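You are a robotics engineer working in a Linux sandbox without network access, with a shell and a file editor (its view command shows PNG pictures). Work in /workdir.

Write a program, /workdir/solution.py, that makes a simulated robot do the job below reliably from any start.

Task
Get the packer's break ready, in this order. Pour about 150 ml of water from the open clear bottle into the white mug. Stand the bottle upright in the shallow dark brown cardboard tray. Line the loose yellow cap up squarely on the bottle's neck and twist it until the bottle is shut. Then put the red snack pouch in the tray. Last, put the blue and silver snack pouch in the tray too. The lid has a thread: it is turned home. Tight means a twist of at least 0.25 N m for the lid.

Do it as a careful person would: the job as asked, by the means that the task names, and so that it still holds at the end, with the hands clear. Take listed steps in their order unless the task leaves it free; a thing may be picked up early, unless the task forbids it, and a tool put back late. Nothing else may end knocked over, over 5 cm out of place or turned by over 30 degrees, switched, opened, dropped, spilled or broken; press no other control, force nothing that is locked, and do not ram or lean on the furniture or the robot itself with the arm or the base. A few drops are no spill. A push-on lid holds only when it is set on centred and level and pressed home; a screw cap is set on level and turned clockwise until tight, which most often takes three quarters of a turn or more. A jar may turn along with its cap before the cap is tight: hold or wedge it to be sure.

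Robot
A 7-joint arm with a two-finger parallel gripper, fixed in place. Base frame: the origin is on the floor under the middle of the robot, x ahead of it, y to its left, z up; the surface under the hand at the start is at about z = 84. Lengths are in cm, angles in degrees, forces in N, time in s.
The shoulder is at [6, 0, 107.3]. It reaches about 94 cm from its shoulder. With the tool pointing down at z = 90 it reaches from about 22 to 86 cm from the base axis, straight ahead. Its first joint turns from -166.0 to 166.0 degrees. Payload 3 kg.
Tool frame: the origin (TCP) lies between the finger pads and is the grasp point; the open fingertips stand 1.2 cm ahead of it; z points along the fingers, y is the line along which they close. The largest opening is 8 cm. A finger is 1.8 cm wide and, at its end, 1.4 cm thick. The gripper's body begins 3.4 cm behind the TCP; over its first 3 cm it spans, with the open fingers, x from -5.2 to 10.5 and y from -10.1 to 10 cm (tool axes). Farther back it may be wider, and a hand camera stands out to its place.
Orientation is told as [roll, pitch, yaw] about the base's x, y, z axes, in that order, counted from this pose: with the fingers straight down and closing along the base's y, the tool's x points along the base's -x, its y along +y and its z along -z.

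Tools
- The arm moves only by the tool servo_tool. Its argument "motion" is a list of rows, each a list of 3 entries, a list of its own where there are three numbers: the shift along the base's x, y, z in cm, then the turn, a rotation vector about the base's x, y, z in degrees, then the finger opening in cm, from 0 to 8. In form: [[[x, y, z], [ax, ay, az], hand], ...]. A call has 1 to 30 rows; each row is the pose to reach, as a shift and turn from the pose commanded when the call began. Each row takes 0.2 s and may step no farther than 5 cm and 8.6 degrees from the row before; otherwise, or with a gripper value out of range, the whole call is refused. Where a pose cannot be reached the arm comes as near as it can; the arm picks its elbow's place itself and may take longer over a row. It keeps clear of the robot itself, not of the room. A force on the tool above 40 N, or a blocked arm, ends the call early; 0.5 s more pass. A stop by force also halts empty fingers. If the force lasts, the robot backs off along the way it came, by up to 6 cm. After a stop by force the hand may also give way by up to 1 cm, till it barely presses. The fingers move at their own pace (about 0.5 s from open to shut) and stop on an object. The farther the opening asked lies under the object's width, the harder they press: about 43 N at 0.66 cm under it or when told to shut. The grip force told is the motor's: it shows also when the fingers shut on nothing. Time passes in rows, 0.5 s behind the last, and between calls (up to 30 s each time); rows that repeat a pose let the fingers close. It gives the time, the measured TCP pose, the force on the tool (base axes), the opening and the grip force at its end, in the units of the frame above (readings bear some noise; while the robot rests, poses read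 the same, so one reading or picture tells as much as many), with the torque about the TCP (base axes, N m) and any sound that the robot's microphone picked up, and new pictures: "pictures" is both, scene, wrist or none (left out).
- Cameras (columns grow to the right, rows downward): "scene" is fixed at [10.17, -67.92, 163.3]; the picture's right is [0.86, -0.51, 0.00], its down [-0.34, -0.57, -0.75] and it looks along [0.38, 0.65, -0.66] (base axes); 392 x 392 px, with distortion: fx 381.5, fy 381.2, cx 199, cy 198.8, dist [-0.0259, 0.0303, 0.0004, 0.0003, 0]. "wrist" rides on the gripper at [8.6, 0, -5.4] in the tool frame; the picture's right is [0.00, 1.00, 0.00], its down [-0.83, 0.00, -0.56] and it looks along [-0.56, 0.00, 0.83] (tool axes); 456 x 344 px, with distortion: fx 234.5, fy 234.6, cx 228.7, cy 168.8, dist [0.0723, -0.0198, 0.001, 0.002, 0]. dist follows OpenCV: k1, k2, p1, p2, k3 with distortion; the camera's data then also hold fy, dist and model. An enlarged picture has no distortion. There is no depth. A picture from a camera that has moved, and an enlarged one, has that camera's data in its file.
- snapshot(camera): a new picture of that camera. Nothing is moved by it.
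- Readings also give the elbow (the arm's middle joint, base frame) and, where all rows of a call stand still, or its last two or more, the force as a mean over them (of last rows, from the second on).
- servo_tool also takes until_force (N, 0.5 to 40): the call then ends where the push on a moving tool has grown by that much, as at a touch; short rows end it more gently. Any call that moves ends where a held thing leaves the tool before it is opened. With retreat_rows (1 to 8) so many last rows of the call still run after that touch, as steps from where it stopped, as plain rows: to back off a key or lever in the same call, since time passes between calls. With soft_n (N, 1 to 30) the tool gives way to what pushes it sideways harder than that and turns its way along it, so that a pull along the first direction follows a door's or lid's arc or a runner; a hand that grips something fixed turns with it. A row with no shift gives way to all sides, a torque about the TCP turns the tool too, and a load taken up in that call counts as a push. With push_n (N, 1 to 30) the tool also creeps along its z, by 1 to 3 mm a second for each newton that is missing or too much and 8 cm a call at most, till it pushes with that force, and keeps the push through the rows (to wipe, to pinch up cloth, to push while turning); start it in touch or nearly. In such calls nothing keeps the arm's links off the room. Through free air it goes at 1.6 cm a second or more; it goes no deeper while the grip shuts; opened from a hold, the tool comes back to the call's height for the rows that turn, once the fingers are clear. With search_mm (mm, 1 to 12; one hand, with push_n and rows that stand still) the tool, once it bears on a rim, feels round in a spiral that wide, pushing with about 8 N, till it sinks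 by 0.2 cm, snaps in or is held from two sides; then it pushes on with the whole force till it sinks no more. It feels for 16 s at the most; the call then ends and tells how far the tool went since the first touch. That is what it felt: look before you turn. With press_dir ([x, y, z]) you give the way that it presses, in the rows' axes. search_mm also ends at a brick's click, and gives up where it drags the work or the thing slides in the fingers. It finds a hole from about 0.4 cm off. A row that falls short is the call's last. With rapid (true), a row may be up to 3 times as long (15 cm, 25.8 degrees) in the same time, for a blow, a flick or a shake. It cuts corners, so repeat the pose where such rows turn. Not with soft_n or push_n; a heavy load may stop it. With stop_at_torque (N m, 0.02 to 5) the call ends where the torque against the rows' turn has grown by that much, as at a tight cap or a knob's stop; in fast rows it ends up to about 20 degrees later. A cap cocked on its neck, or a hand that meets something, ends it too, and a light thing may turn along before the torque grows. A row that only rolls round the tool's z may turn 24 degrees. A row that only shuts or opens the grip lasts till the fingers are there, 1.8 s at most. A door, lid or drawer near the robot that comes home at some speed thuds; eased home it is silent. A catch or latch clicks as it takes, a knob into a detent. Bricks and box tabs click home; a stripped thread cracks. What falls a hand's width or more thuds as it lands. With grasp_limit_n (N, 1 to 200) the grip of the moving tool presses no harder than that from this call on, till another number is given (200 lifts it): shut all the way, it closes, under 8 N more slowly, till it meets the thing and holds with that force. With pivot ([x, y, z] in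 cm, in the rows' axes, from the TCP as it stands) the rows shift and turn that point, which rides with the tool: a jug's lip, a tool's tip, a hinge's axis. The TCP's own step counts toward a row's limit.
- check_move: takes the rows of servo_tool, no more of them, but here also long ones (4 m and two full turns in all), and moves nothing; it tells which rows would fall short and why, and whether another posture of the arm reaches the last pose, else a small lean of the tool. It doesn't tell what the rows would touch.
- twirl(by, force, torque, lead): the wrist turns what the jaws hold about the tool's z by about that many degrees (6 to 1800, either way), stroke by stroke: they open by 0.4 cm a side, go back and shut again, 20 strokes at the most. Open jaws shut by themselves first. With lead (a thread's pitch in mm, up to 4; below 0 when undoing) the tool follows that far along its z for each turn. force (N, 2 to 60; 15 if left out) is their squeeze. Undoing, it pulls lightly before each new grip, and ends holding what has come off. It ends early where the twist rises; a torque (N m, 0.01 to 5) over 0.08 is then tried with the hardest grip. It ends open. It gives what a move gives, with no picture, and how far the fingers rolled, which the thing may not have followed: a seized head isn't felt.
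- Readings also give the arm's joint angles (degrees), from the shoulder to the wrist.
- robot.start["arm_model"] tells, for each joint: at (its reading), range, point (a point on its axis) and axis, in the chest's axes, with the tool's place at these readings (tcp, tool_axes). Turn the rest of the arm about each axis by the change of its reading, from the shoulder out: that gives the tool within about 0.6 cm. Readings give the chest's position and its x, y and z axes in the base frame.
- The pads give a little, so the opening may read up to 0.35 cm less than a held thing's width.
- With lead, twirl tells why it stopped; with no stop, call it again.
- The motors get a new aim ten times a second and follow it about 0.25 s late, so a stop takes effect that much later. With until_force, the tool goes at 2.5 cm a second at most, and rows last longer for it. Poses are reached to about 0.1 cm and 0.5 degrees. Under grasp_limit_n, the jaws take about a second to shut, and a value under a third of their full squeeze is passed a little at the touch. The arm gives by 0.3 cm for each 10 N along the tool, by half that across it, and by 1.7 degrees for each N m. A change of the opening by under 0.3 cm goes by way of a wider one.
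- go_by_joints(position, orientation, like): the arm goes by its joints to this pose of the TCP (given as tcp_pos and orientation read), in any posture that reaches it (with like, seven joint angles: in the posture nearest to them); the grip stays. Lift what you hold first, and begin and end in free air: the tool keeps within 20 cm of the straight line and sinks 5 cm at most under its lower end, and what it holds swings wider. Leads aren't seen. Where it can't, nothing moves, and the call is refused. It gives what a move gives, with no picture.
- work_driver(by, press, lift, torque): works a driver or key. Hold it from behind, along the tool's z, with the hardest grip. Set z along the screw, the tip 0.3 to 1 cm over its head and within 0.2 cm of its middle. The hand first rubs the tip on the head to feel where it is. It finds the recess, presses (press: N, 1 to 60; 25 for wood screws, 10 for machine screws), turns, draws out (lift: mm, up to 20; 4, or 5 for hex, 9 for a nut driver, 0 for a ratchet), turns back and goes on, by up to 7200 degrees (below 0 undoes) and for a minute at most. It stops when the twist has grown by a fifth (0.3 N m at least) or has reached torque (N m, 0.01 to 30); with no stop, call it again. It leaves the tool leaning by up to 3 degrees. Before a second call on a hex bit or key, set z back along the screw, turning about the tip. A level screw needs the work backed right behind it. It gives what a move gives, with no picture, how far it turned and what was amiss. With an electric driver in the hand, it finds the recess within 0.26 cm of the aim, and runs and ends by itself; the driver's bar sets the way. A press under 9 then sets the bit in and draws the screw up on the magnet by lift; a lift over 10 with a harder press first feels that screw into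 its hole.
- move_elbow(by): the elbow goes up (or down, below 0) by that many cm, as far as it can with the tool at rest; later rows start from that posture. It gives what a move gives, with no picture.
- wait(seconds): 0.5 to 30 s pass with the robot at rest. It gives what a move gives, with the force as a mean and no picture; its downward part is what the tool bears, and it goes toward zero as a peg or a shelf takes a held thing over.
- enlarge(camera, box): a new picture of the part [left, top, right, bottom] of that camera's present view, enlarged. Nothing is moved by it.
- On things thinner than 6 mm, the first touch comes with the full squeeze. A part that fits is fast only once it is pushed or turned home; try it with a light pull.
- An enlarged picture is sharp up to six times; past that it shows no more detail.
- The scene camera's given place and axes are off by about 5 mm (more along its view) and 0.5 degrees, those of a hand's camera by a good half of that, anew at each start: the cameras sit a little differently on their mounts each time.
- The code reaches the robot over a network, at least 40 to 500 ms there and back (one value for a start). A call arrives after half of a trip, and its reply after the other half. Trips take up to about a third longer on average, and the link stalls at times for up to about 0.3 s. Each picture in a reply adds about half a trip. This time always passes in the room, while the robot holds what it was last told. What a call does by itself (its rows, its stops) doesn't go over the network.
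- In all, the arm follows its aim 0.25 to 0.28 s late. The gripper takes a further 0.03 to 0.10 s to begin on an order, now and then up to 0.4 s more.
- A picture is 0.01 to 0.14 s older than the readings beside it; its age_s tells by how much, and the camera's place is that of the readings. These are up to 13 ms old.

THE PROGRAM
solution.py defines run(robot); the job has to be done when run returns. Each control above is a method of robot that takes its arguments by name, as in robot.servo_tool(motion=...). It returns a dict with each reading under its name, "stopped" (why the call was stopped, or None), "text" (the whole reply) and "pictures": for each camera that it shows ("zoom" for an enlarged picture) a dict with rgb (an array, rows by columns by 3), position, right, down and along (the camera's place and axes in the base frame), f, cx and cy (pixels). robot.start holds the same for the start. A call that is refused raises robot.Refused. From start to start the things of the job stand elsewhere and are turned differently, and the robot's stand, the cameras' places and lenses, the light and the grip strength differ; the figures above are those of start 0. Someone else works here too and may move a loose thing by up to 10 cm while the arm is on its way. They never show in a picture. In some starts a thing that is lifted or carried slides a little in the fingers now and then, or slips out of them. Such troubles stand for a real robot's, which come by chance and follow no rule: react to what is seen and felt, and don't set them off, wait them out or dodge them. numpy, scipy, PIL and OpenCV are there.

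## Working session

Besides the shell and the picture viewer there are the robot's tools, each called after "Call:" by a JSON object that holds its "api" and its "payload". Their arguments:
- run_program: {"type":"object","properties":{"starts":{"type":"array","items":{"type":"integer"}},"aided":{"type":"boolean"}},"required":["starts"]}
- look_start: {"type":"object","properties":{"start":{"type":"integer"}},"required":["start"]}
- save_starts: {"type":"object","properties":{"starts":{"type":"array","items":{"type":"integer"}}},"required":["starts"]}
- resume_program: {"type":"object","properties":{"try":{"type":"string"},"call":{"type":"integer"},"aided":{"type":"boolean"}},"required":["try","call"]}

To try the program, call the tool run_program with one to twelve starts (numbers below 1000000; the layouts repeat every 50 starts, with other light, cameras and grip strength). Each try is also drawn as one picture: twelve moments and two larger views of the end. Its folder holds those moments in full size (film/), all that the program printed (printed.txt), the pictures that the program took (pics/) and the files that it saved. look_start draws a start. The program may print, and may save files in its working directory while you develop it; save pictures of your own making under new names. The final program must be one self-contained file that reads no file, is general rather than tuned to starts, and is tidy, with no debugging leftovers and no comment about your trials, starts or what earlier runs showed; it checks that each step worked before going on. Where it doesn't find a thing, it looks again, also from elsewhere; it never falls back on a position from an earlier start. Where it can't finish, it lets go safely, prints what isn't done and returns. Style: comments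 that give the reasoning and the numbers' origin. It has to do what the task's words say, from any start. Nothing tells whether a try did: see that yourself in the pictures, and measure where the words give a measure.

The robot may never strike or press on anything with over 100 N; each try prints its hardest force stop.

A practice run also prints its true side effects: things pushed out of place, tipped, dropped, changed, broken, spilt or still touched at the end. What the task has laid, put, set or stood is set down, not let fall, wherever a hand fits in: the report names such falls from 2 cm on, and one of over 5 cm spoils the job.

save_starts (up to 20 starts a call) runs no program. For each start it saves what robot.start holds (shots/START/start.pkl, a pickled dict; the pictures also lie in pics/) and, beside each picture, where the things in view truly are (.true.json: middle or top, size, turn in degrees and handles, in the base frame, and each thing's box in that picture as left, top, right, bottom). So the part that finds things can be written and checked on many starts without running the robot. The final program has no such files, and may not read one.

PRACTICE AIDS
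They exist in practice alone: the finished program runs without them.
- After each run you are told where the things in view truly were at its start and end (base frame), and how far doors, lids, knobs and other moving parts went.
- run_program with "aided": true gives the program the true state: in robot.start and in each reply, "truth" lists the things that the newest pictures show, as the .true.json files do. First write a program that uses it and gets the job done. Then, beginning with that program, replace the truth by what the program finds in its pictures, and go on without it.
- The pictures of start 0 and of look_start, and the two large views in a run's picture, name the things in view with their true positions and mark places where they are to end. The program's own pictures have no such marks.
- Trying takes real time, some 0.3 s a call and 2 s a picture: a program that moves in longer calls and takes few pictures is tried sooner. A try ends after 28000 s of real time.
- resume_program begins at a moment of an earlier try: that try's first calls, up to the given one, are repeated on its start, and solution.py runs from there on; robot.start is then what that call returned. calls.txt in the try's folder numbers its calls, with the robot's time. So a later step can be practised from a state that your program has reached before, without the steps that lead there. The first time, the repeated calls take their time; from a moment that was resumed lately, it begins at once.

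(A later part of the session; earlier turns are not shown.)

```bash
cd /workdir && cat src/p2_plan.py src/p3_ways.py
```

```text
# ------------------------------------------------------------------ the arm's build
# Lengths and ranges are those of robot.start['arm_model'].

SHOULDER = np.array([6.0, 0.0, 107.3])
UPPER_ARM, FOREARM, HAND = np.array([[8.25, 0, 31.6], [-8.25, 0, 38.4], [-8.8, 0, 20.7]])
JOINT_AXES = (2, 1, 2, 1, 2, 1, 2)
# Narrowed for joint 4, which stretches the arm straight at 27, and for joint 6, which folds
# the hand onto the forearm.
JOINT_LOW, JOINT_HIGH = np.array([[-164, -99, -164, 27, -164, -33, -209], [164, 99, 164, 174, 164, 155, 119]])


def arm_frames(joints):
    """Elbow, wrist, TCP and the axes behind each joint, for any array of postures."""
    frames = [turn(2, joints[..., 0])]
    for k in range(1, 7):
        frames.append(frames[-1] @ turn(JOINT_AXES[k], joints[..., k]))
    elbow = SHOULDER + frames[2] @ UPPER_ARM
    wrist = elbow + frames[3] @ FOREARM
    return elbow, wrist, wrist + frames[5] @ HAND, frames


def postures(tcps, axes):
    """Postures that reach these poses, and for each the number of its pose.

    With joint 7 chosen, the wrist's distance gives joint 4, its direction as the hand
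    sees it joints 5 and 6, and the turn that is left the three joints of the shoulder.
    """
    q7 = np.arange(JOINT_LOW[6] + 8, JOINT_HIGH[6], 9.0)
    sixth = axes[:, None] @ turn(2, -q7)
    wrist = tcps[:, None] - sixth @ HAND - SHOULDER
    upper, fore = length(UPPER_ARM), length(FOREARM)
    found = []
    with np.errstate(invalid='ignore', divide='ignore'):
        q4 = np.degrees(np.arccos((length(wrist) ** 2 - upper ** 2 - fore ** 2) / (2 * upper * fore))
                        + np.arccos(UPPER_ARM @ FOREARM / (upper * fore)))
        u = UPPER_ARM @ turn(1, q4) + FOREARM
        v = np.einsum('...ji,...j->...i', sixth, wrist)
        twist = np.degrees(np.arcsin(-v[..., 1] / u[..., 0]))
        for q5 in (twist, 180 - twist):
            q6 = np.degrees(np.arctan2(u[..., 0] * np.cos(np.radians(q5)), u[..., 2])
                            - np.arctan2(v[..., 0], v[..., 2]))
            third = sixth @ turn(1, -q6) @ turn(2, -q5) @ turn(1, -q4)
            for side in (1, -1):
                shoulder = np.degrees([np.arctan2(side * third[..., 1, 2], side * third[..., 0, 2]),
                                       side * np.arccos(third[..., 2, 2]),
                                       np.arctan2(side * third[..., 2, 1], -side * third[..., 2, 0])])
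                found.append(np.stack([*shoulder, q4, q5, q6, q7 + 0 * q4], axis=-1))
    middle = (JOINT_LOW + JOINT_HIGH) / 2
    joints = (np.concatenate(found, axis=1) - middle + 180) % 360 - 180 + middle
    # Both shoulder branches give the same shape of arm; the one that faces the work is kept.
    inside = ((joints > JOINT_LOW) & (joints < JOINT_HIGH)).all(-1) & (abs(joints[..., 2]) < 110)
    return joints[inside], np.nonzero(inside)[0]


def nudged(joints, tcps, axes):
    """Take postures to nearby poses by the least joint motion, as servo_tool does.

    Returns them with how far each still misses.
    """
    for _ in range(4):
        elbow, wrist, tcp, frames = arm_frames(joints)
        hinges = np.stack([frame[..., axis] for frame, axis in zip(frames, JOINT_AXES)], axis=1)
        levers = tcp[:, None] - np.stack(np.broadcast_arrays(*[SHOULDER] * 3, elbow, wrist, wrist, tcp), axis=1)
        rates = np.concatenate([np.radians(np.cross(hinges, levers)), hinges], axis=-1)
        miss = np.hstack([tcps - tcp, turn_between(frames[6], axes)])
        change = rates @ np.linalg.solve(np.swapaxes(rates, 1, 2) @ rates + 1e-4 * np.eye(6), miss[..., None])
        joints = joints + np.clip(change[..., 0], -30, 30)
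    return joints, length(miss)


def tool_axes(azimuth, lean, roll=180):
    """Fingers that lean from straight down toward an azimuth and close along a level line.

    At roll 180 the camera is on the upper side.
    """
    return turn(2, azimuth) @ turn(1, -np.asarray(lean)) @ turn(2, roll) @ FINGERS_DOWN


# ------------------------------------------------------------------ the room

# Upright rounded blocks: [x, y, half length, half width, rounding, bottom, top].
ROBOT_BLOCKS = np.array([[6, 0, 0, 0, 9, 0, 114],           # the arm's base
                         [-15, 17, 0, 0, 3, 0, 150],        # the mast beside it
                         [-14, 17, 9, 11, 2, 144, 164]])    # and the mast's head
BLOCKS = {
    'bottle': [[0, 0, 0, 0, BOTTLE_RADIUS, 0, 15.5], [0, 0, 0, 0, 2.5, 0, 18], [0, 0, 0, 0, 1.7, 0, 22]],
    'mug': [[0, 0, 0, 0, MUG_RADIUS, 0, MUG_HEIGHT], [5, 0, 2, 0, 0.7, 0, 9]],
    'tray': [[s * 9.8, 0, 0, 6.3, 0.2, 0, TRAY_HEIGHT] for s in (1, -1)]
    + [[0, s * 6.3, 9.8, 0, 0.2, 0, TRAY_HEIGHT] for s in (1, -1)],
    'cap': [[0, 0, 0, 0, CAP_RADIUS, 0, CAP_HEIGHT]],
    'red': [[0.2, 0, 0.7, 0, 2.3, 0, 10], [0, -1.2, 2.2, 0, 1.1, 0, 14.1]],
    'blue': [[-0.2, 0, 0.4, 0, 2.3, 0, 8], [0, -1.2, 2.0, 0, 1.2, 0, 11]]}
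# Balls [x, y, z, radius] in tool axes: open fingers, palm, back, camera and plugs, wrist.
HAND_BALLS = np.array(
    [[0, side * y, z, radius] for side in (1, -1) for y, z, radius in ((4.7, 0.3, 1.0), (5.4, -1.9, 1.3))]
    + [[0, y, -5.4, 2.2] for y in np.linspace(-8.2, 8.2, 7)]
    + [[0, y, -7.8, 3.1] for y in np.linspace(-7.2, 7.2, 5)]
    + [[9.6, 0, -6.6, 2.1], [6.8, 0, -7.5, 1.3], [4.6, 0, -8.2, 1.3], [-3.6, 0, -5.8, 2.3], [0, 7, -11, 1.8]]
    + [[0, 0, -13, 4.8], [1.2, -6.8, -14, 2.7], [-1.2, -6.8, -14, 2.7], [0, 0, -19.5, 6], [0, 0, -25.5, 4.8]])
# The things as balls [x, y, z, radius], for when they are carried.
BALLS = {
    'bottle': [[0, 0, z, BOTTLE_RADIUS] for z in (2.4, 5, 8, 11, 13.5)] + [[0, 0, 17, 2.3], [0, 0, 20, 1.6]],
    'cap': [[0, 0, 1, CAP_RADIUS]],
    'red': [[x, 0, z, 2.25] for x in (-0.6, 0.9) for z in (1.8, 5, 8)] + [[x, -1.2, 12.7, 1.3] for x in (-2, 0, 2)],
    'blue': [[x, 0, z, 2.25] for x in (-0.7, 0.2) for z in (1.8, 5)] + [[x, -1.1, 9.5, 1.4] for x in (-1.8, 0, 1.8)]}
MAP_CORNER, MAP_SIZE = np.array([-60, -120, BENCH]), (190, 240, 70)     # 1 cm cells round the reach

# What the hand holds: its foot and its own axes in tool axes, and the opening that took it.
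Load = namedtuple('Load', 'name foot axes width')
# A way for the hand, pose by pose, and the posture in which to begin it.
Plan = namedtuple('Plan', 'cost way details joints')


def hand_body(tcps, axes, load):
    """Centres and radii of the balls that fill the hand and its load, for each pose."""
    balls = HAND_BALLS
    if load:
        carried = np.array(BALLS[load.name])
        balls = np.vstack([balls, np.c_[load.foot + carried[:, :3] @ load.axes.T, carried[:, 3]]])
    return tcps[:, None] + balls[:, :3] @ np.swapaxes(axes, 1, 2), balls[:, 3]


def arm_body(joints):
    """The same for the arm. The forearm is thick at both ends and bows out to one side before the wrist."""
    elbow, wrist, _, frames = arm_frames(joints)
    along, aside = frames[4][..., 2], frames[4][..., 1]
    centres, radii = zip((elbow, 8), (elbow + 0.3 * (SHOULDER - elbow), 8), (wrist - 1.5 * aside, 6),
                         (wrist + 7 * aside, 5.5), (wrist - 10 * along + 6 * aside, 4.5),
                         (wrist - 20 * along, 6), (wrist - 29 * along, 6.5))
    return np.stack(centres, axis=1), np.array(radii)


def crowding(gaps):
    """How hemmed in a ball is: near 0 in the open, infinite at a touch."""
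    return np.where(gaps > 0.2, 3 * np.exp(-gaps.clip(0) / 0.9), np.inf)


def block_distance(points, blocks):
    blocks = np.asarray(blocks, float)
    points = points[..., None, :]
    level = length(np.maximum(abs(points[..., :2] - blocks[:, :2]) - blocks[:, 2:4], 0)) - blocks[:, 4]
    upright = np.maximum(blocks[:, 5] - points[..., 2], points[..., 2] - blocks[:, 6])
    return np.where((level > 0) & (upright > 0), np.hypot(level, upright), np.maximum(level, upright)).min(-1)


def stereo_points(left, right):
    """The surface points that two overlapping views both show."""
    focal, columns, rows = 235.0, 680, 480
    base = right.position - left.position
    x = base / length(base)
    y = np.cross(left.axes[2] + right.axes[2], x)
    y /= length(y)
    # Both are redrawn as from parallel cameras. The matcher is blind in the first columns.
    v, u = np.mgrid[:rows, :columns]
    rays = ((u - columns / 2 - 50)[..., None] * x + (v - rows / 2)[..., None] * y) / focal + np.cross(x, y)
    images, clear = [], []
    for view in (left, right):
        pixels = view.pixels(view.position + rays).astype(np.float32)
        rgb = cv2.remap(view.rgb, pixels, None, cv2.INTER_LINEAR, borderMode=cv2.BORDER_REPLICATE)
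        images.append(np.clip(110 * rgb, 0, 255).astype(np.uint8))
        clear.append(cv2.erode(cv2.remap(view.clear, pixels, None, cv2.INTER_NEAREST), np.ones((7, 7))) > 0)
    matcher = cv2.StereoSGBM_create(8, 112, 5, P1=600, P2=3000, disp12MaxDiff=1, preFilterCap=31,
                                    uniquenessRatio=12, speckleWindowSize=80, speckleRange=1,
                                    mode=cv2.STEREO_SGBM_MODE_HH)
    shift = matcher.compute(*images) / 16
    good = (shift > 8) & clear[0] & clear[1][v, np.clip(u - shift, 0, columns - 1).astype(int)]
    return left.position + rays[good] * focal * length(base) / shift[good, None]


class Room:
    """Where things are, and which postures and ways keep clear of them."""

    def __init__(self):
        self.places = {}                    # of the job's things, but for the one in the hand
        self.clutter, self.mapped = np.full(MAP_SIZE, 99.0), False

    def supposing(self, **places):
        """The room as it would be with things at other places, or, for None, taken away."""
        room = copy.copy(self)
        room.places = {name: place for name, place in {**self.places, **places}.items() if place is not None}
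        return room

    def map_clutter(self, views):
        """Distances to whatever else stands on the bench, by stereo along a row of views."""
        votes = np.zeros(MAP_SIZE, np.uint8)
        for pair in zip(views, views[1:]):
            points = stereo_points(*pair)
            points = points[self.thing_distance(points) > 3]
            cells = np.round(points - MAP_CORNER).astype(int)
            hit = np.zeros_like(votes)
            hit[tuple(cells[((cells >= 0) & (cells < MAP_SIZE)).all(1)].T)] = 1
            votes += ndimage.maximum_filter(hit, (1, 1, 3))
        # False matches don't repeat from pair to pair, or only in crumbs. The lowest cells
        # are the bench itself.
        solid = (votes >= 2) & (np.arange(MAP_SIZE[2]) > 3)
        lumps = ndimage.label(solid, np.ones((3, 3, 3)))[0]
        solid &= np.bincount(lumps.ravel())[lumps] > 40
        solid = np.maximum.accumulate(solid[..., ::-1], axis=2)[..., ::-1]
        if solid.any():
            self.clutter, self.mapped = ndimage.distance_transform_edt(~solid) - 0.5, True

    def thing_distance(self, points, ignore=()):
        distance = np.full(points.shape[:-1], 99.0)
        for name, place in self.places.items():
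            if name not in ignore:
                own = (points - place[:3]) @ axes_of(place)
                distance = np.minimum(distance, block_distance(own, BLOCKS[name]))
        return distance

    def gaps(self, centres, radii, ignore=(), off_bench=slice(None)):
        """How far each ball is from anything."""
        distance = np.minimum(self.thing_distance(centres, ignore), block_distance(centres, ROBOT_BLOCKS))
        distance = np.minimum(distance, ndimage.map_coordinates(
            self.clutter, np.moveaxis(centres - MAP_CORNER, -1, 0), order=1, mode='nearest'))
        distance[:, off_bench] = np.minimum(distance[:, off_bench], centres[:, off_bench, 2] - BENCH + 0.5)
        return distance - radii

    def hand_strain(self, tcps, axes, load=None, ignore=()):
        """Fingers and load may come down to the bench, and a graze by the load does the least harm."""
        own = len(HAND_BALLS)
        strains = crowding(self.gaps(*hand_body(tcps, axes, load), ignore, off_bench=slice(4, own)))
        return strains[:, :own].sum(1) + strains[:, own:].sum(1) / 2

    def arm_strain(self, joints):
        play = np.minimum(joints - JOINT_LOW, JOINT_HIGH - joints)
        near_ends = np.where((play > 6).all(1), 3 * np.exp(-play.clip(0) / 10).sum(1), np.inf)
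        return near_ends + crowding(self.gaps(*arm_body(joints))).sum(1)

    def strain(self, joints, **hand):
        """How uneasy postures are, from what is near and from joints close to their ends."""
        _, _, tcps, frames = arm_frames(joints)
        return self.hand_strain(tcps, frames[6], **hand) + self.arm_strain(joints)

    def follow(self, joints, tcps, axes, **hand):
        """Run postures along their ways. Returns the worst strain and the last postures."""
        worst = np.zeros(len(joints))
        for k in range(tcps.shape[1]):
            before = joints
            joints, miss = nudged(joints, tcps[:, k], axes[:, k])
            worst = np.maximum(worst, self.strain(joints, **hand) + (abs(joints - before).max(1) / 25) ** 4)
            worst[miss > 0.3] = np.inf
        return worst, joints

    def plans(self, options, **hand):
        """Plans for the options (dislike, way, details) that can be run, the easiest first.

        A way is tightest at its end, so postures are chosen there and run backward.
        """
        if not options:
            return []
        dislikes, ways, details = zip(*options)
        tcps, axes = (np.array([way[-1][part] for way in ways]) for part in (0, 1))
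        cost = self.hand_strain(tcps, axes, **hand) + dislikes
        free = np.flatnonzero(np.isfinite(cost))
        joints, choice = postures(tcps[free], axes[free])
        choice = free[choice]
        cost = cost[choice] + self.arm_strain(joints)
        order = np.argsort(cost)[:np.isfinite(cost).sum()]
        keep = [k for number in np.unique(choice[order]) for k in order[choice[order] == number][:9:2]]
        if not keep:
            return []
        joints, choice = joints[keep], choice[keep]
        tcps, axes = (np.array([[pose[part] for pose in ways[k][::-1]] for k in choice]) for part in (0, 1))
        worst, joints = self.follow(joints, tcps, axes, **hand)
        cost = worst + np.array(dislikes)[choice]
        return [Plan(cost[k], ways[choice[k]], details[choice[k]], joints[k])
                for k in np.argsort(cost) if np.isfinite(cost[k])]

    def route(self, start, goal, load):
        """Postures to pass on the way to the goal, or None.

        The straight way of the joints is arched higher and higher, and bent so that the bottle
        stays upright. Each part keeps a hand's breadth from things if it can, or as much as it
        has at the ends, since the arm follows such a way only to a few degrees.
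        """
        def up_of(frame):
            return frame @ load.axes[:, 2] if load and load.name == 'bottle' else np.tile(UP, (len(frame), 1))

        def gaps_at(joints):
            _, _, tcps, frames = arm_frames(joints)
            return np.hstack([self.gaps(*hand_body(tcps, frames[6], load)), self.gaps(*arm_body(joints))])

        def clear(a, b, margin):
            joints = np.linspace(a, b, int(abs(b - a).max() / 2.5) + 2)[1:]
            return ((JOINT_LOW < b).all() and (b < JOINT_HIGH).all()
                    and up_of(arm_frames(joints)[3][6])[:, 2].min() > np.cos(np.radians(15))
                    and (gaps_at(joints) > np.minimum(at_ends - abs(at_ends) / 4, margin)).all())

        at_ends = gaps_at(np.array([start, goal])).min(0)
        share = np.linspace(0, 1, 11)
        for margin, arch in product((6, 3, 1.5), (0, 4, 8, 14, 22, 32)):
            joints = start + share[:, None] * (goal - start)
            _, _, tcps, frames = arm_frames(joints)
            heights = np.interp(share, (0, 1), tcps[[0, -1], 2]) + arch * np.sin(np.pi * share).clip(0) ** 0.5
            rise = np.maximum(heights - tcps[:, 2], 0)[:, None] * UP
            for part in (0.25, 0.5, 0.75, 1):
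                joints, _ = nudged(joints, tcps + part * rise, turn_by(part * righting(up_of(frames[6]))) @ frames[6])
            joints[0], joints[-1] = start, goal
            stops = [0]
            while stops[-1] is not None and stops[-1] < 10:
                here = stops[-1]
                stops.append(next((k for k in range(10, here, -1) if clear(joints[here], joints[k], margin)), None))
            if stops[-1]:
                return joints[stops[1:]]
        return None
# ------------------------------------------------------------------ holds and ways
# A way is a list of hand poses (tcp, axes). Each *_options function lists the ways in which
# a step can be done, as (dislike, way, details); the room picks among them.

AZIMUTHS = np.arange(-180, 180, 15)
NO_WAY = 100.0          # the cost of a later step for which no way is known yet
GRIP_HEIGHT = 12.0      # on the bottle: under its shoulder, yet the level hand clears the tray's wall
CAP_LEAN = 34           # the camera then looks straight down, and the arm reaches a far tray
# Ways in to a grip, as steps (ahead, up) from it, along which the thing stays in the camera's view.
BOTTLE_WAY_IN = [(-7, 17), (-7, 11), (-5.5, 6), (-2, 1.5), (0, 0)]
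CAP_WAY_IN = [(0, 18), (0, 12), (0, 7), (0, 2), (0, 0)]
POUCH_WAY_IN = [(-8, 18), (-6, 12), (-2.5, 7), (-0.5, 3), (0, 0)]


def hold(name, point, azimuth, lean, roll=180, width=0.0):
    """The load that results from gripping a thing at this point and from this side of it."""
    axes = tool_axes(azimuth, lean, roll)
    return Load(name, -np.asarray(point, float) @ axes, axes.T, width)


# The TCP stops just short of the bottle's axis, which keeps the palm off it. Over the cap it
# is as high as lets the leaning fingertips clear the bench.
BOTTLE_HOLDS = [(dislike, hold('bottle', [-short, 0, GRIP_HEIGHT], 0, lean, width=2 * BOTTLE_RADIUS))
                for dislike, short, lean in ((0, 0.5, 90), (2, 0.7, 75))]
CAP_HOLD = hold('cap', [-0.2, 0, 1.67], 0, CAP_LEAN, width=2 * CAP_RADIUS)


def hand_at(load, place):
    """The hand's pose at which its load has this place, or each of many places."""
    axes = axes_of(place) @ load.axes.T
    return place[..., :3] - axes @ load.foot, axes


def way_to(load, place, steps):
    tcp, axes = hand_at(load, place)
    ahead = axes[:, 2] * [1, 1, 0]          # shrinks to nothing as the fingers point down
    return [(tcp + forward * ahead + up * UP, axes) for forward, up in steps]


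def way_down(load, place):
    return way_to(load, place, [(0, up) for up in (18, 12, 7.5, 4, 0)])


def way_in(load, place, yaw):
    """The way to a grip. A round thing may be taken from any side, which `yaw` picks."""
    if load.name in POUCH_SLICES:
        return way_to(load, place, POUCH_WAY_IN)
    return way_to(load, place_at(place, yaw), BOTTLE_WAY_IN if load.name == 'bottle' else CAP_WAY_IN)


def grip_options(holds, place):
    return [(dislike, way_in(load, place, yaw), (load, yaw))
            for dislike, load in holds for yaw in ([0] if load.name in POUCH_SLICES else AZIMUTHS)]


def view_options(point, distance, load):
    """Pairs of poses from which the wrist camera sees a point, past the bottle if that is in the hand."""
    if load:
        turned = [(0, hand_at(load, place_at(point, yaw))[1]) for yaw in AZIMUTHS]
        # The bottle fills the middle of the picture, out to a slope of 0.4 of 0.92.
        sights = [([0.58 * side, down, 1], [0.72 * side, down, 1]) for side in (1, -1) for down in (0, 0.15)]
    else:
        turned = [(abs(lean - CAP_LEAN) / 10, tool_axes(yaw, lean)) for yaw in AZIMUTHS for lean in (20, 34, 48, 62)]
        sights = [([0, 0.15, 1], [0.2, -0.2, 1])]
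    options = []
    for (dislike, axes), pair in product(turned, sights):
        rays = np.array(pair) @ CAMERA_AXES @ axes.T
        way = [(point - distance * ray - axes @ CAMERA_AT, axes) for ray in rays]
        flatness = 1 + (rays[:, 2] / length(rays)).max()
        options.append((dislike + 2 * flatness, way, None))
    return options


def pouring_pose(load, mug, yaw, tip):
    """The hand's pose with the bottle tipped sideways and its lip over the mug.

    The lip stays 1.5 cm short of the middle, as the stream drifts onward a little. It comes
    down only as the hand, which swings down beside the mug, leaves room: to 4 cm over the rim.
    """
    side = 1 if tip > 0 else -1
    height = np.interp(abs(tip), (0, 20, 40, 60, 72, 80, 92), (37, 36, 31, 23, 16, 14, 13.3))
    lip = mug[:3] + 1.5 * side * heading(yaw + 90) + height * UP
    foot = lip - turn(2, yaw) @ turn(0, tip) @ [0, -1.1 * side, BOTTLE_HEIGHT]
    return hand_at(load, place_at(foot, yaw, tip))


def pour_options(load, mug):
    tips = np.array([0.1, 20, 40, 50, 60, 66, 72, 80, 92])
    return [(0, [pouring_pose(load, mug, yaw, tip) for tip in side * tips], (yaw, side))
            for yaw in AZIMUTHS for side in (1, -1)]


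def in_tray(tray, x, y, yaw=0.0):
    """The place on the tray's floor at [x, y] of its own axes."""
    return place_at(placed(np.array([[x, y, TRAY_CARD]]), tray)[0], yaw)


def corner_place(tray, corner, gap, yaw=0.0):
    """The bottle's place in a corner (signs of x and y), this far from both walls."""
    return in_tray(tray, *(np.array(corner) * (TRAY_HALF - TRAY_CARD - BOTTLE_RADIUS - gap)), yaw)


def stand_options(load, tray, dislikes):
    return [(dislike, way_down(load, corner_place(tray, corner, 1.5, yaw)), (corner, yaw))
            for corner, dislike in dislikes.items() for yaw in AZIMUTHS]


def on_neck(bottle, yaw):
    """The cap's place when its rim is level with the bottle's mouth."""
    return place_at(bottle[:3] + BOTTLE_HEIGHT * UP, yaw)


def screw_options(load, bottle):
    """To beside the neck, where the camera sees both cap and ring, onto it, and one stroke round."""
    return [((100 - stroke) / 20,
             way_to(load, on_neck(bottle, yaw), [(-10, 7), (-10, 1.5), (0, 1.5)])
             + [hand_at(load, on_neck(bottle, yaw - part)) for part in np.linspace(0, stroke, 6)], (yaw, stroke))
            for yaw in AZIMUTHS for stroke in (100, 70, 45)]


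def pouch_holds(name):
    """(dislike, load) for the ways of holding a pouch.

    Toward its top a pouch is a wedge that would squirt out of the fingers. They find parallel
    faces on its two side seams, at any height, and on its front and back at the waist.
    """
    slices = POUCH_SLICES[name]
    top = slices[-1, 0]
    skin = pouch_skin(name, np.linspace(0, top, 15))
    sweep = np.concatenate([skin - drop * UP for drop in np.arange(0, 8, 0.5)])

    def first_that_fits(grips, *side):
        """The palm, 3.4 cm behind the TCP, must pass the pouch by 4.5 mm as the hand comes down."""
        for height, short in grips:
            x, y, wide, thick = (np.interp(height, slices[:, 0], column) for column in slices.T[1:])
            width = 2 * length(heading(side[0] + 90) * [wide, thick, 0])
            load = hold(name, [x, y, height] - short * heading(side[0]), *side, width=width)
            across, _, along = (load.foot + sweep @ load.axes.T).T
            hand = np.where(abs(across) < 2.5, -2.95, -3.6 - 0.5 * across.clip(0, 2.5))
            if (along > hand)[(across > -6) & (across < 12)].all():
                return load
        return None

    by_seams = [(top - depth, short) for depth in (2.9, 2.6, 2.3) for short in (0, 0.3)]
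    by_waist = [(POUCH_WAIST[name], short) for short in (0.3, 0.5, 0.7)]
    holds = [(lean / 100 + (roll == 0) + abs(skew) / 10, first_that_fits(by_seams, side + skew, lean, roll))
             for side in (90, -90) for skew in (0, 10, -10)
             for lean, roll in ((0, 180), (20, 180), (38, 180), (55, 180), (72, 180), (20, 0), (40, 0))]
    holds += [(2 + abs(skew) / 15, first_that_fits(by_waist, side + skew, lean))
              for side in (0, 180) for skew in (0, 15, -15, 30, -30) for lean in (76, 88)]
    return [(dislike, load) for dislike, load in holds if load]


class Stowage:
    """Which hold and which spot in the tray suit the pouches that are still to go in."""

    # A pouch's middle keeps 3.4 cm from the walls, or 3 with its flat side to an end wall.
    SPOTS = [(x, y) for x in (-6, -4, -2, 0, 2, 4, 6) for y in (-2.9, 2.9)] + [(-6.6, 0), (-1, 0), (1, 0), (6.6, 0)]

    def __init__(self, room, names, held=None):
        tray = room.places['tray']
        self.slots = np.array([[in_tray(tray, *spot, tray[3] + yaw) for yaw in AZIMUTHS] for spot in self.SPOTS])
        self.tables = []                    # for each pouch its holds, with the arm's cost at each slot
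        for name in names:
            grips = self.handiest_grips(room, name) if name in room.places else [(0, held)]
            room = room.supposing(**{name: None})
            self.tables.append([(load, cost + self.arm_costs(room, load)) for cost, load in grips])

    @staticmethod
    def handiest_grips(room, name):
        grips = {}
        for plan in room.plans(grip_options(pouch_holds(name), room.places[name]), ignore=[name]):
            grips.setdefault(id(plan.way), (plan.cost, plan.details[0]))
        return list(grips.values())[:20]

    def arm_costs(self, room, load):
        joints, choice = postures(*hand_at(load, self.slots.reshape(-1, 5)))
        costs = np.full(self.slots.shape[:2], np.inf)
        np.minimum.at(costs.ravel(), choice, room.arm_strain(joints))
        return costs

    def choices(self, room, number=0):
        """(cost, load, slot) for a pouch, the best first, counting in the pouch that follows it."""
        table, found = self.tables[number], []
        if not table:
            return found
        costs = np.array([cost for _, cost in table])
        for (load, _), cost in zip(table, costs):
            within = np.isfinite(cost)
            cost[within] += room.hand_strain(*hand_at(load, self.slots[within]), load)
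        for spot, slots in enumerate(self.slots):
            for yaw in np.argsort(costs[:, spot].min(0))[:3]:
                cost, load = costs[:, spot, yaw].min(), table[costs[:, spot, yaw].argmin()][0]
                if np.isfinite(cost) and number + 1 < len(self.tables):
                    following = self.choices(room.supposing(**{load.name: slots[yaw]}), number + 1)
                    cost += following[0][0] if following else NO_WAY
                found.append((cost, load, slots[yaw]))
        return sorted((choice for choice in found if np.isfinite(choice[0])), key=itemgetter(0))
```

```bash
cd /workdir && cat src/p4_arm.py src/p5_skills.py src/p6_job.py
```

```text
# ------------------------------------------------------------------ the controls

class Arm:
    """The robot's controls in terms of poses.

    Rows are counted from the measured pose while the robot adds them to the commanded one.
    So each move takes up the error of the last, and a press lasts until it is taken back.
    """

    def __init__(self, robot):
        self.robot = robot
        self.opening = 8.0
        self.note(robot.start)

    def note(self, reply):
        """Keep a reply's readings. True unless the call was stopped."""
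        self.tcp, self.joints = np.array(reply['tcp_pos']), np.array(reply['joint angles'])
        self.axes = Rotation.from_euler('xyz', reply['orientation'], degrees=True).as_matrix() @ FINGERS_DOWN
        self.force = np.array(reply.get('mean force', reply['contact_force']))
        self.twist = reply['torque'][2]
        self.width, self.squeeze, self.stopped = reply['gripper_width'], reply['grasp_force'], reply['stopped']
        return not self.stopped

    def move(self, way, step=4.0, swing=7.0, rest=0, **options):
        """Go through a way by at most `step` cm and `swing` degrees a row. False if stopped."""
        poses, tcp, axes = [], self.tcp, self.axes
        for next_tcp, next_axes in way:
            shift, turning = next_tcp - tcp, turn_between(axes, next_axes)
            count = int(max(length(shift) / step, length(turning) / swing)) + 1
            poses += [(tcp + share * shift, turn_by(share * turning) @ axes)
                      for share in np.arange(1, count + 1) / count]
            tcp, axes = next_tcp, next_axes
        poses += poses[-1:] * rest
        for first in range(0, len(poses), 30):
            rows = [[(tcp - self.tcp).tolist(), turn_between(self.axes, axes).tolist(), self.opening]
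                    for tcp, axes in poses[first:first + 30]]
            if not self.note(self.robot.servo_tool(motion=rows, **options)):
                return False
        return True

    def shift(self, by, **options):
        return self.move([(self.tcp + by, self.axes)], **options)

    def grip(self, opening, **options):
        self.opening = float(np.clip(opening, 0, 8))
        return self.shift(0, **options)

    def take_posture(self, joints):
        _, _, tcp, frames = arm_frames(joints)
        with warnings.catch_warnings():     # a level hand has many equal sets of angles; any will do
            warnings.simplefilter('ignore')
            angles = Rotation.from_matrix(frames[6] @ FINGERS_DOWN).as_euler('xyz', degrees=True)
        return self.note(self.robot.go_by_joints(position=tcp.tolist(), orientation=angles.tolist(),
                                                 like=joints.tolist()))

    def weigh(self, seconds):
        self.note(self.robot.wait(seconds=seconds))
        return -self.force[2]


    def mean_twist(self):
        return np.mean([self.robot.wait(seconds=0.5)['torque'][2] for _ in range(4)])
# ------------------------------------------------------------------ looking, going, taking

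TOUCH = 3.0             # a push that stands well clear of the force sensor's noise of 0.5 N
# Bottle and cap get the full squeeze. A pouch weighs 0.6 N and is crushed or shot out by much more.
SQUEEZE = {'bottle': 200, 'cap': 200, 'red': 12, 'blue': 12}


class Worker:
    """What all steps of the job have in common."""

    def __init__(self, robot):
        self.robot, self.arm, self.room = robot, Arm(robot), Room()
        self.load = self.taken_from = None
        self.grey = self.seat = None        # the wrist camera's colour cast and its place on the hand
        self.sightings = {}                 # for each thing the last views that agree on its place

    def as_view(self, picture, load=None):
        """A wrist picture, without the parts that the fingers and a load take up."""
        view = View(picture, self.grey, self.seat)
        axes = np.array([picture['right'], picture['down'], picture['along']]).T @ CAMERA_AXES
        bodies = finger_corners(self.arm.width)
        if load:
            bodies += [load.foot + outline_of(load.name) @ load.axes.T]
        for body in bodies:
            view.hide(picture['position'] + (body - CAMERA_AT) @ axes.T)
        return view

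    def snapshot(self):
        return self.robot.snapshot(camera='wrist')['pictures']['wrist']

    def look(self):
        return self.as_view(self.snapshot(), self.load)

    def sweep(self, radius, lean):
        """Views from along an arc high over the bench.

        The scene camera points into the midst of the work. The arc zigzags so that edges of
        any direction cross some baseline, and it ends short of the mast beside the robot.
        """
        scene = self.robot.start['pictures']['scene']
        aim = scene['position'] + scene['along'] * (BENCH - scene['position'][2]) / scene['along'][2] - SHOULDER
        middle = np.clip(np.degrees(np.arctan2(aim[1], aim[0])), -18, 18)
        self.travel([(np.maximum(self.arm.tcp, [-np.inf, -np.inf, 135]), self.arm.axes)])
        pictures = []
        for k, aside in enumerate(range(-70, 71, 10)):
            tcp = SHOULDER + (radius + 6 * (k % 2)) * heading(middle + aside) + 33 * UP
            axes = turn_by(0.3 * aside * heading(middle + aside)) @ tool_axes(middle + aside, lean)
            joints, _ = postures(tcp[None], axes[None])
            # Left to itself the arm would wind joint 7 up to its end.
            with suppress(self.robot.Refused):
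                self.check(self.arm.take_posture(min(joints, key=lambda q: abs(q[2]) + abs(q[4]) - q[6])))
            self.travel([(tcp, axes)])
            pictures.append(self.snapshot())
        if self.seat is None:
            self.grey, self.seat = grey_of(pictures), camera_seat(pictures)
        return [self.as_view(picture) for picture in pictures]

    def survey(self, names):
        """Find these things anywhere on the bench, and map what else stands there."""
        missing = list(names)
        for radius, lean in ((47, 40), (57, 52), (40, 25)):
            views = self.sweep(radius, lean)
            for name in list(missing):
                place = locate(views, name, place_at([SHOULDER[0] + 25, 0, BENCH]), 100)
                if place is not None:
                    self.note_place(name, place, sorted(views, key=lambda view: view.pixel_size(place[:3]))[1:3])
                    missing.remove(name)
            if not self.room.mapped:
                self.room.map_clutter(views)
            if not missing:
                return
        raise Trouble('nowhere to be seen: ' + ', '.join(missing))

    def capped(self):
        return 'cap' in self.room.places and self.room.places['cap'][2] > BENCH + RING_HEIGHT

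    def note_place(self, name, place, views):
        self.room.places[name], self.sightings[name] = place, views
        if name == 'cap' and self.capped():     # the cap hides the ring, and stands in for it
            self.room.places['bottle'][:2] = place[:2]

    def inspect(self, name):
        """Go and look at a thing from two sides, and from farther off if it has gone. True if it has moved."""
        name = 'cap' if name == 'bottle' and self.capped() else name
        old = self.room.places[name]
        # The tray needs more distance to fit the picture, and a carried bottle to clear the bench.
        nearest = 24 + 6 * (name == 'tray') + 9 * bool(self.load)
        for distance, reach in ((nearest, 13), (nearest + 10, 20), (nearest + 20, 35)):
            options = view_options(old[:3] + LOOKS[name].height * axes_of(old)[:, 2], distance, self.load)
            plan = self.go(self.room.plans(options, load=self.load))
            if plan:
                views = [self.look()]
                self.travel(plan.way[1:], rest=2)
                views.append(self.look())
                place = locate(views, name, old, reach)
                if place is not None:
                    moved = distance_between(name, place, old) > 1
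                    if moved or not self.load:      # a glance past the bottle is only good to 6 mm
                        self.note_place(name, place, views)
                    return moved
        if self.load:
            raise Trouble(f'the {name} is no longer to be seen')
        self.survey([name])
        return True

    def still_there(self, name):
        """Sharpen a thing's place by a picture from where the hand is. False if it is missing there."""
        view, looks, old = self.look(), LOOKS[name], self.room.places[name]
        if np.isfinite(looks.match(view, old[None], looks.gap)).mean() < 0.55:
            return True
        place, score = fit([view], looks, old)
        # One view tells nothing along its own line of sight, and little of a pouch's yaw.
        sight = old[:3] + looks.height * axes_of(old)[:, 2] - view.position
        place[:2] -= sight[:2] * ((place - old)[:3] @ sight) / (sight @ sight)
        if score < looks.enough or distance_between(name, place, old) > 1.5:
            return False
        views = self.sightings[name][-3:] + [view]
        self.note_place(name, fit(views, looks, old)[0] if name in POUCH_SLICES else place, views)
        return True

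    def scene_place(self, name):
        """Where the scene camera shows a thing, or None. It is off by cm, but always by the same."""
        scene, old = self.robot.start['pictures']['scene'], self.room.places[name]
        grey, size = grey_of([scene]), scene['rgb'].shape[0]
        left, top = np.clip(View(scene, grey).pixels(old[:3] + 5 * UP) - 70, 0, size - 140).astype(int).tolist()
        zoom = self.robot.enlarge(camera='scene', box=[left, top, left + 140, top + 140])['pictures']['zoom']
        return locate([View(zoom, grey)], name, old, 15)

    def load_foot(self):
        return self.arm.tcp + self.arm.axes @ self.load.foot

    def check_hold(self, slide):
        """See how far the bottle or cap has slid in the fingers, by up to `slide` either way."""
        places = np.array([place_at(self.load_foot() + share * slide) for share in np.linspace(-1, 1, 121)])
        scores = agreement([self.as_view(self.snapshot())], LOOKS[self.load.name], places)
        if scores.max() > 0.3:
            self.load = self.load._replace(foot=(places[scores.argmax(), :3] - self.arm.tcp) @ self.arm.axes)

    def check(self, arrived):
        """Raise Trouble if the last move was stopped or has lost the load."""
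        reason, load = self.arm.stopped, self.load
        if load and not arrived:
            self.arm.grip(0)
        if load and self.arm.width < 0.6 * load.width:
            self.load = None
            self.room.places[load.name] = place_at([*self.arm.tcp[:2], BENCH])
            raise Trouble(f'the {load.name} is not in the fingers')
        if not arrived:
            raise Trouble(reason)

    def travel(self, way, **options):
        self.check(self.arm.move(way, **options))

    def go(self, plans):
        """Go to the start of the best plan that there is a clear route to. Returns it, or None."""
        for plan in sorted(plans, key=lambda plan: plan.cost + abs(plan.joints - self.arm.joints).max() / 100)[:25]:
            route = self.room.route(self.arm.joints, plan.joints, self.load)
            if route is not None:
                with suppress(self.robot.Refused):
                    for joints in route:
                        self.check(self.arm.take_posture(joints))
                    self.travel(plan.way[:1], rest=1)
                    return plan
        return None

    def go_over(self, name, options_at):
        """Bring the bottle to the start of a way that ends at a thing which someone may shift meanwhile.

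        From there only the scene camera sees the thing, and the arm may be in its way. So what
        it tells is checked by the wrist camera.
        """
        for doubts in range(4):
            moved = self.inspect(name)
            before = self.scene_place(name)
            plan = self.go(self.room.plans(options_at(self.room.places[name]), load=self.load))
            if not plan:
                raise Trouble(f'no clear way to the {name}')
            after = self.scene_place(name)
            if before is None or (doubts and not moved):
                return plan
            if after is not None and distance_between(name, before, after) < 1:
                return plan
        raise Trouble(f'the {name} keeps moving')

    def close_in(self, load, yaw):
        """Follow the way in to a grip, looking on the way. Backs out if the thing is not there."""
        name = load.name
        for stop in range(4):
            way = way_in(load, self.room.places[name], yaw)
            self.travel([way[stop]], step=2.5, rest=2)
            if stop != 1 and not self.still_there(name):
                self.travel(way[stop::-1])
                return False
        return True

    def take(self, name, holds_at):
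        """Pick a thing up by the handiest of some holds."""
        for _ in range(5):
            plan = self.go(self.room.plans(grip_options(holds_at(), self.room.places[name]), ignore=[name]))
            if plan and self.close_in(*plan.details):
                break
            if not self.inspect(name) and not plan:
                raise Trouble(f'no clear way to the {name}')
        else:
            raise Trouble(f'the {name} is never where it was seen')
        load, yaw = plan.details
        tcp, axes = way_in(load, self.room.places[name], yaw)[-1]
        if name == 'cap':                   # it is so low that the fingers must feel for the bench
            self.arm.move([(tcp - 0.9 * UP, axes)], step=0.15, until_force=TOUCH)
            if abs(self.arm.tcp[2] + 0.15 - tcp[2]) > 0.6:
                raise Trouble('the fingers did not meet the bench beside the cap')
            tcp[2] = self.arm.tcp[2] + 0.15
        self.arm.move([(tcp, axes)], until_force=TOUCH)
        if length(self.arm.tcp - tcp) > 0.6:
            raise Trouble(f'the hand met something short of the {name}')
        self.taken_from = self.room.places.pop(name)
        foot = (self.taken_from[:3] - self.arm.tcp) @ self.arm.axes
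        self.load = load._replace(foot=np.array([foot[0], load.foot[1], foot[2]]))     # the fingers centre it
        self.check(self.arm.grip(0, grasp_limit_n=SQUEEZE[name]))
        self.check(self.arm.shift(12 * UP, step=2, rest=2))

    def set_down(self, depth, step):
        """Lower the load until it bears on something, or by `depth`. Returns its foot's height."""
        self.arm.shift(-depth * UP, step=step, until_force=TOUCH)
        self.check(True)
        return self.load_foot()[2]

    def release(self, place, opening=8):
        load, self.load = self.load, None
        self.room.places[load.name] = place
        self.arm.grip(opening)
        return load

    def let_go(self):
        """After a Trouble: come up and away, and put the load back where it stood."""
        arm, load = self.arm, self.load
        if not load:
            arm.grip(8)
        axes = turn_by(righting(arm.axes @ load.axes[:, 2])) @ arm.axes if load else arm.axes
        self.travel([(arm.tcp + np.clip(BENCH + 30 - arm.tcp[2], 2, 18) * UP, axes)], step=2)
        if load:
            options = [(0, way_down(load, place_at([*self.taken_from[:2], BENCH], yaw)), yaw) for yaw in AZIMUTHS]
            plan = self.go(self.room.plans(options, load=load))
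            self.set_down(self.load_foot()[2] - BENCH + 2, step=0.5)
            self.release(place_at([*self.load_foot()[:2], BENCH], plan.details if plan else 0))
            arm.shift(-2 * arm.axes[:, 2])
            arm.shift(16 * UP, step=2)
# ------------------------------------------------------------------ the job

WATER = 150.0           # ml, from the task
ML_PER_NEWTON = 1000 / 9.81
# Tipped by 78.5 degrees, the bottle keeps 4.1 N of itself and water; each further degree lets 21 ml go.
BRIM_TIP, BRIM_WEIGHT, ML_PER_DEGREE = 78.5, 4.1, 21.0
THREAD = 250            # degrees that the cap runs freely
PITCH = 0.45            # and the cm by which it sinks in a full turn
# The task's 0.25 N m, with a margin for the torque sensor's noise of 0.025 N m: as a mean
# at rest, and as the peak that stops a stroke.
TIGHT_MEAN, TIGHT_PEAK = 0.31, 0.42
STIFFNESS = 25.0        # N per cm by which the arm gives, pressing down


class Job(Worker):
    """The steps of the task. Each may be run again after a Trouble, and then goes on from where things are."""

    def __init__(self, robot):
        super().__init__(robot)
        self.full_weight = None
        self.turned = 0

    def find_things(self):
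        self.survey([name for name in LOOKS if name not in self.room.places])

    def pour_water(self):
        """Pour by weight, in shrinking helpings, since what is too much cannot be taken back."""
        self.take('bottle', lambda: BOTTLE_HOLDS)
        yaw, side = self.go_over('mug', lambda mug: pour_options(self.load, mug)).details
        self.check_hold(3 * UP)
        tip = 0.1

        def tip_to(goal, swing):
            nonlocal tip
            angles, tip = np.linspace(tip, goal, int(abs(goal - tip) / swing) + 2), goal
            self.travel([pouring_pose(self.load, self.room.places['mug'], yaw, side * angle) for angle in angles])

        tip_to(55, 4)
        weight = self.arm.weigh(25)
        self.full_weight = self.full_weight or weight
        brim = BRIM_TIP + (BRIM_WEIGHT - weight) * ML_PER_NEWTON / ML_PER_DEGREE
        tip_to(np.clip(brim, 58, 90), 2)
        for share in (0.55, 0.9, 1, 1, 1, 1, 1, 1):
            missing = WATER - (self.full_weight - weight) * ML_PER_NEWTON
            if missing < 7:                 # as fine as the weighing
                break
            tip_to(min(tip + share * missing / ML_PER_DEGREE, 100), 0.3)
            self.arm.weigh(6)               # the stream dies down
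            weight = self.arm.weigh(8 if share < 0.9 else 20)
        tip_to(0.1, 4)
        if missing >= 7:
            raise Trouble(f'{missing:.0f} ml of the water are still missing')

    def corner_costs(self):
        """For each corner of the tray, how hard a bottle in it makes the rest of the job."""
        room = self.room.supposing(cap=None)
        stowage, costs = Stowage(room, ['red', 'blue']), {}
        for corner in product((1, -1), repeat=2):
            then = room.supposing(bottle=corner_place(room.places['tray'], corner, 0))
            screwing = then.plans(screw_options(CAP_HOLD, then.places['bottle']), ignore=['bottle'])
            costs[corner] = 3 * NO_WAY
            if screwing:
                choices = stowage.choices(then)
                costs[corner] = screwing[0].cost + (choices[0][0] if choices else 2 * NO_WAY) / 3
        return costs

    def spot_in_tray(self, name):
        """[x, y] of a thing in the tray's own axes."""
        tray = self.room.places['tray']
        return ((placed(np.array([[0, 0, 5]]), self.room.places[name])[0] - tray[:3]) @ axes_of(tray))[:2]

    def confirm_in_tray(self, name):
        self.inspect(name)
        self.inspect('tray')
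        if (abs(self.spot_in_tray(name)) > TRAY_HALF).any():
            raise Trouble(f'the {name} is beside the tray')

    def stand_bottle(self):
        """Stand the bottle in a corner of the tray, whose walls will keep it from turning with the cap."""
        if not self.load:
            self.take('bottle', lambda: BOTTLE_HOLDS)
        plan = self.go_over('tray', lambda tray: stand_options(self.load, tray, self.corner_costs()))
        (corner, yaw), tray = plan.details, self.room.places['tray']
        self.travel(plan.way[1:2], rest=2)
        self.check_hold(3 * UP)
        self.travel(way_down(self.load, corner_place(tray, corner, 1.5, yaw))[2:3], step=2)
        if abs(self.set_down(10, step=0.5) - BENCH - TRAY_CARD) > 2.2:
            raise Trouble('the bottle did not come down on the floor of the tray')
        place = corner_place(tray, corner, 0.1)
        self.check(self.arm.shift(0.4 * UP))
        self.check(self.arm.shift((place[:3] - self.load_foot()) * [1, 1, 0], step=0.3))
        self.set_down(1.2, step=0.1)
        self.travel(way_in(self.release(place), place, yaw)[-2::-1], step=2)
        self.confirm_in_tray('bottle')

    def go_to_neck(self):
        """Bring the hand beside the bottle's neck. Returns the yaw at which a stroke begins, and its length."""
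        options = screw_options(self.load or CAP_HOLD, self.room.places['bottle'])
        plan = self.go(self.room.plans(options, ignore=['bottle', 'cap']))
        if not plan:
            raise Trouble("no clear way to the bottle's neck")
        for pose in plan.way[:2]:
            self.travel([pose], step=2, rest=2)
            if not self.still_there('cap' if self.capped() else 'bottle'):
                raise Trouble('the bottle has been moved')
        return plan.details

    def seat_cap(self, yaw):
        """Centred, the cap sinks by 6.5 mm before it meets the thread. 2 mm off, it stays on the rim.

        So it is tried at one spot after another: rubbing it about would drag the bottle along.
        """
        self.check_hold(heading(yaw))
        neck = on_neck(self.room.places['bottle'], yaw)
        tcp, axes = hand_at(self.load, neck)
        rim = neck[2] - 0.1
        for offset in [0, *circle(0.15, count=4), 0, *circle(0.3, count=8)]:
            for _ in range(2):              # the second move takes up what the first has missed
                self.travel([(tcp + offset + 0.6 * UP, axes)], step=1.5)
            level = self.set_down(2, step=0.1)
            if rim - 1.1 < level < rim - 0.3:
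                self.turned = 0
                return
            rim = max(rim, min(level, neck[2] + 0.25))
            self.check(self.arm.shift(0.6 * UP))
        raise Trouble('the cap does not go over the neck')

    def regrip_cap(self, yaw):
        self.travel([hand_at(CAP_HOLD, place_at(self.room.places['cap'], yaw))], step=1.5, rest=2)
        if not self.still_there('cap'):
            raise Trouble('the cap is not on the neck')
        self.travel([hand_at(CAP_HOLD, place_at(self.room.places['cap'], yaw))])
        self.check(self.arm.grip(0, grasp_limit_n=SQUEEZE['cap']))
        if self.arm.width < 1.8 * CAP_RADIUS:
            raise Trouble('the fingers have missed the cap')

    def press(self, force):
        for _ in range(2):
            self.check(self.arm.shift((self.arm.force[2] - force) / STIFFNESS * UP, step=0.2, rest=2))

    def turn_cap(self, pivot, axis, degrees, **options):
        """Turn clockwise about the bottle's axis and sink with the thread. True if the cap is tight."""
        arm = self.arm
        turns = [(turn_by(-angle * axis), PITCH * angle / 360) for angle in np.linspace(0, degrees, 8)[1:]]
        way = [(pivot + matrix @ (arm.tcp - pivot) - sink * axis, matrix @ arm.axes) for matrix, sink in turns]
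        if arm.move(way, stop_at_torque=TIGHT_PEAK - min(arm.twist, 0.1), **options):
            return arm.twist > 0.25 and arm.mean_twist() > TIGHT_MEAN
        self.check('torque' in arm.stopped)
        return True

    def tighten(self, stroke):
        """A stroke with the bottle wedged. True if the cap is tight.

        Flat on the card, the bottle slips at 0.0075 N m for each N of press. Leant by 3 degrees
        it stands on its edge and tries to roll, at right angles to the lean. That is aimed
        into the corner, where it jams and bears twice as much.
        """
        arm, tray, cap = self.arm, self.room.places['tray'], self.room.places['cap'][:3]
        corner = np.sign(self.spot_in_tray('bottle'))
        foot = corner_place(tray, corner, 0)[:3]
        lean = turn(2, tray[3] - 80) @ [*corner, 0] / np.sqrt(2)
        tilt = turn_by(3 * np.cross(UP, lean))
        upright, leant = (foot + (cap[2] - foot[2]) * axis for axis in (UP, tilt @ UP))
        self.travel([(leant + tilt @ (arm.tcp - cap), tilt @ arm.axes)], step=0.25)
        self.press(min(1.05 * arm.squeeze, 28))     # much more would slide the pads down the cap
        tight = self.turn_cap(leant, tilt @ UP, min(stroke, 70), swing=2.6)
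        arm.move([(upright + tilt.T @ (arm.tcp - leant) + arm.force / STIFFNESS, tilt.T @ arm.axes)], step=0.4)
        cap[:2] = upright[:2]
        return tight

    def screw_cap(self):
        """Put the cap on and turn it home, stroke by stroke."""
        if not self.capped():
            self.take('cap', lambda: [(0, CAP_HOLD)])
        yaw, stroke = self.go_to_neck()
        if self.load:
            self.seat_cap(yaw)
            self.room.places['cap'], self.load = place_at(self.load_foot()), None
        else:
            self.travel(way_in(CAP_HOLD, self.room.places['cap'], yaw)[3:4], step=2)
            self.regrip_cap(yaw)
        while self.turned < THREAD:
            degrees, cap = min(stroke, THREAD - self.turned), self.room.places['cap']
            self.press(8)
            if self.turn_cap(cap[:3], UP, degrees):
                raise Trouble('the cap jams on the neck')
            self.turned += degrees
            cap[2] -= PITCH * degrees / 360
            self.arm.shift(self.arm.force / STIFFNESS)
            self.arm.grip(5)
            self.regrip_cap(yaw)
        for _ in range(3):
            self.press(5)
            tight = self.tighten(stroke)
            self.arm.grip(5)
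            if tight:
                break
            self.regrip_cap(yaw)
        else:
            raise Trouble('the cap does not get tight')
        self.let_go()
        self.inspect('cap')
        if not self.capped():
            raise Trouble('the cap is not on the bottle')

    def stow(self, *names):
        """Stand the first of these pouches in the tray, leaving room for the other."""
        name = names[0]
        self.inspect('tray')
        self.inspect(name)
        self.take(name, lambda: [choice[:2] for choice in Stowage(self.room, names).choices(self.room)[:6]])
        options = [(cost, way_down(self.load, slot), slot)
                   for cost, _, slot in Stowage(self.room, names, self.load).choices(self.room)]
        plan = self.go(self.room.plans(options, load=self.load))
        if not plan:
            raise Trouble('no clear way to a free spot in the tray')
        if not self.still_there('tray'):
            raise Trouble('the tray has been moved')
        self.travel(plan.way[1:3], step=2.5)
        if self.set_down(10, step=0.4) > BENCH + 3.5:
            raise Trouble('the pouch did not come down on the floor of the tray')
        self.release(plan.details)
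        self.travel(plan.way[-2::-1], step=2, rest=2)
        self.confirm_in_tray(name)

    def attempt(self, step, things):
        """Run a step. After a Trouble, empty the hand, look at its things anew and try again."""
        for tries_left in range(4, -1, -1):
            try:
                step()
                return True
            except (Trouble, self.robot.Refused) as trouble:
                print('Trouble:', trouble)
            with suppress(Trouble, self.robot.Refused):
                self.let_go()
            try:
                for name in things if tries_left else ():
                    self.inspect(name)
            except (Trouble, self.robot.Refused) as trouble:
                print('Trouble:', trouble)
                break
        return False


def run(robot):
    job = Job(robot)
    steps = [('finding the things', job.find_things, []),
             ('pouring the water', job.pour_water, ['mug', 'bottle']),
             ('standing the bottle in the tray', job.stand_bottle, ['tray', 'bottle']),
             ('shutting the bottle', job.screw_cap, ['tray', 'cap', 'bottle']),
             ('putting the red pouch in the tray', lambda: job.stow('red', 'blue'), ['bottle']),
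             ('putting the blue pouch in the tray', lambda: job.stow('blue'), ['bottle', 'red'])]
    for number, (_, step, things) in enumerate(steps):
        if not job.attempt(step, things):
            print('Not done:', ', '.join(label for label, _, _ in steps[number:]))
            return
    print('The break is ready.')
```

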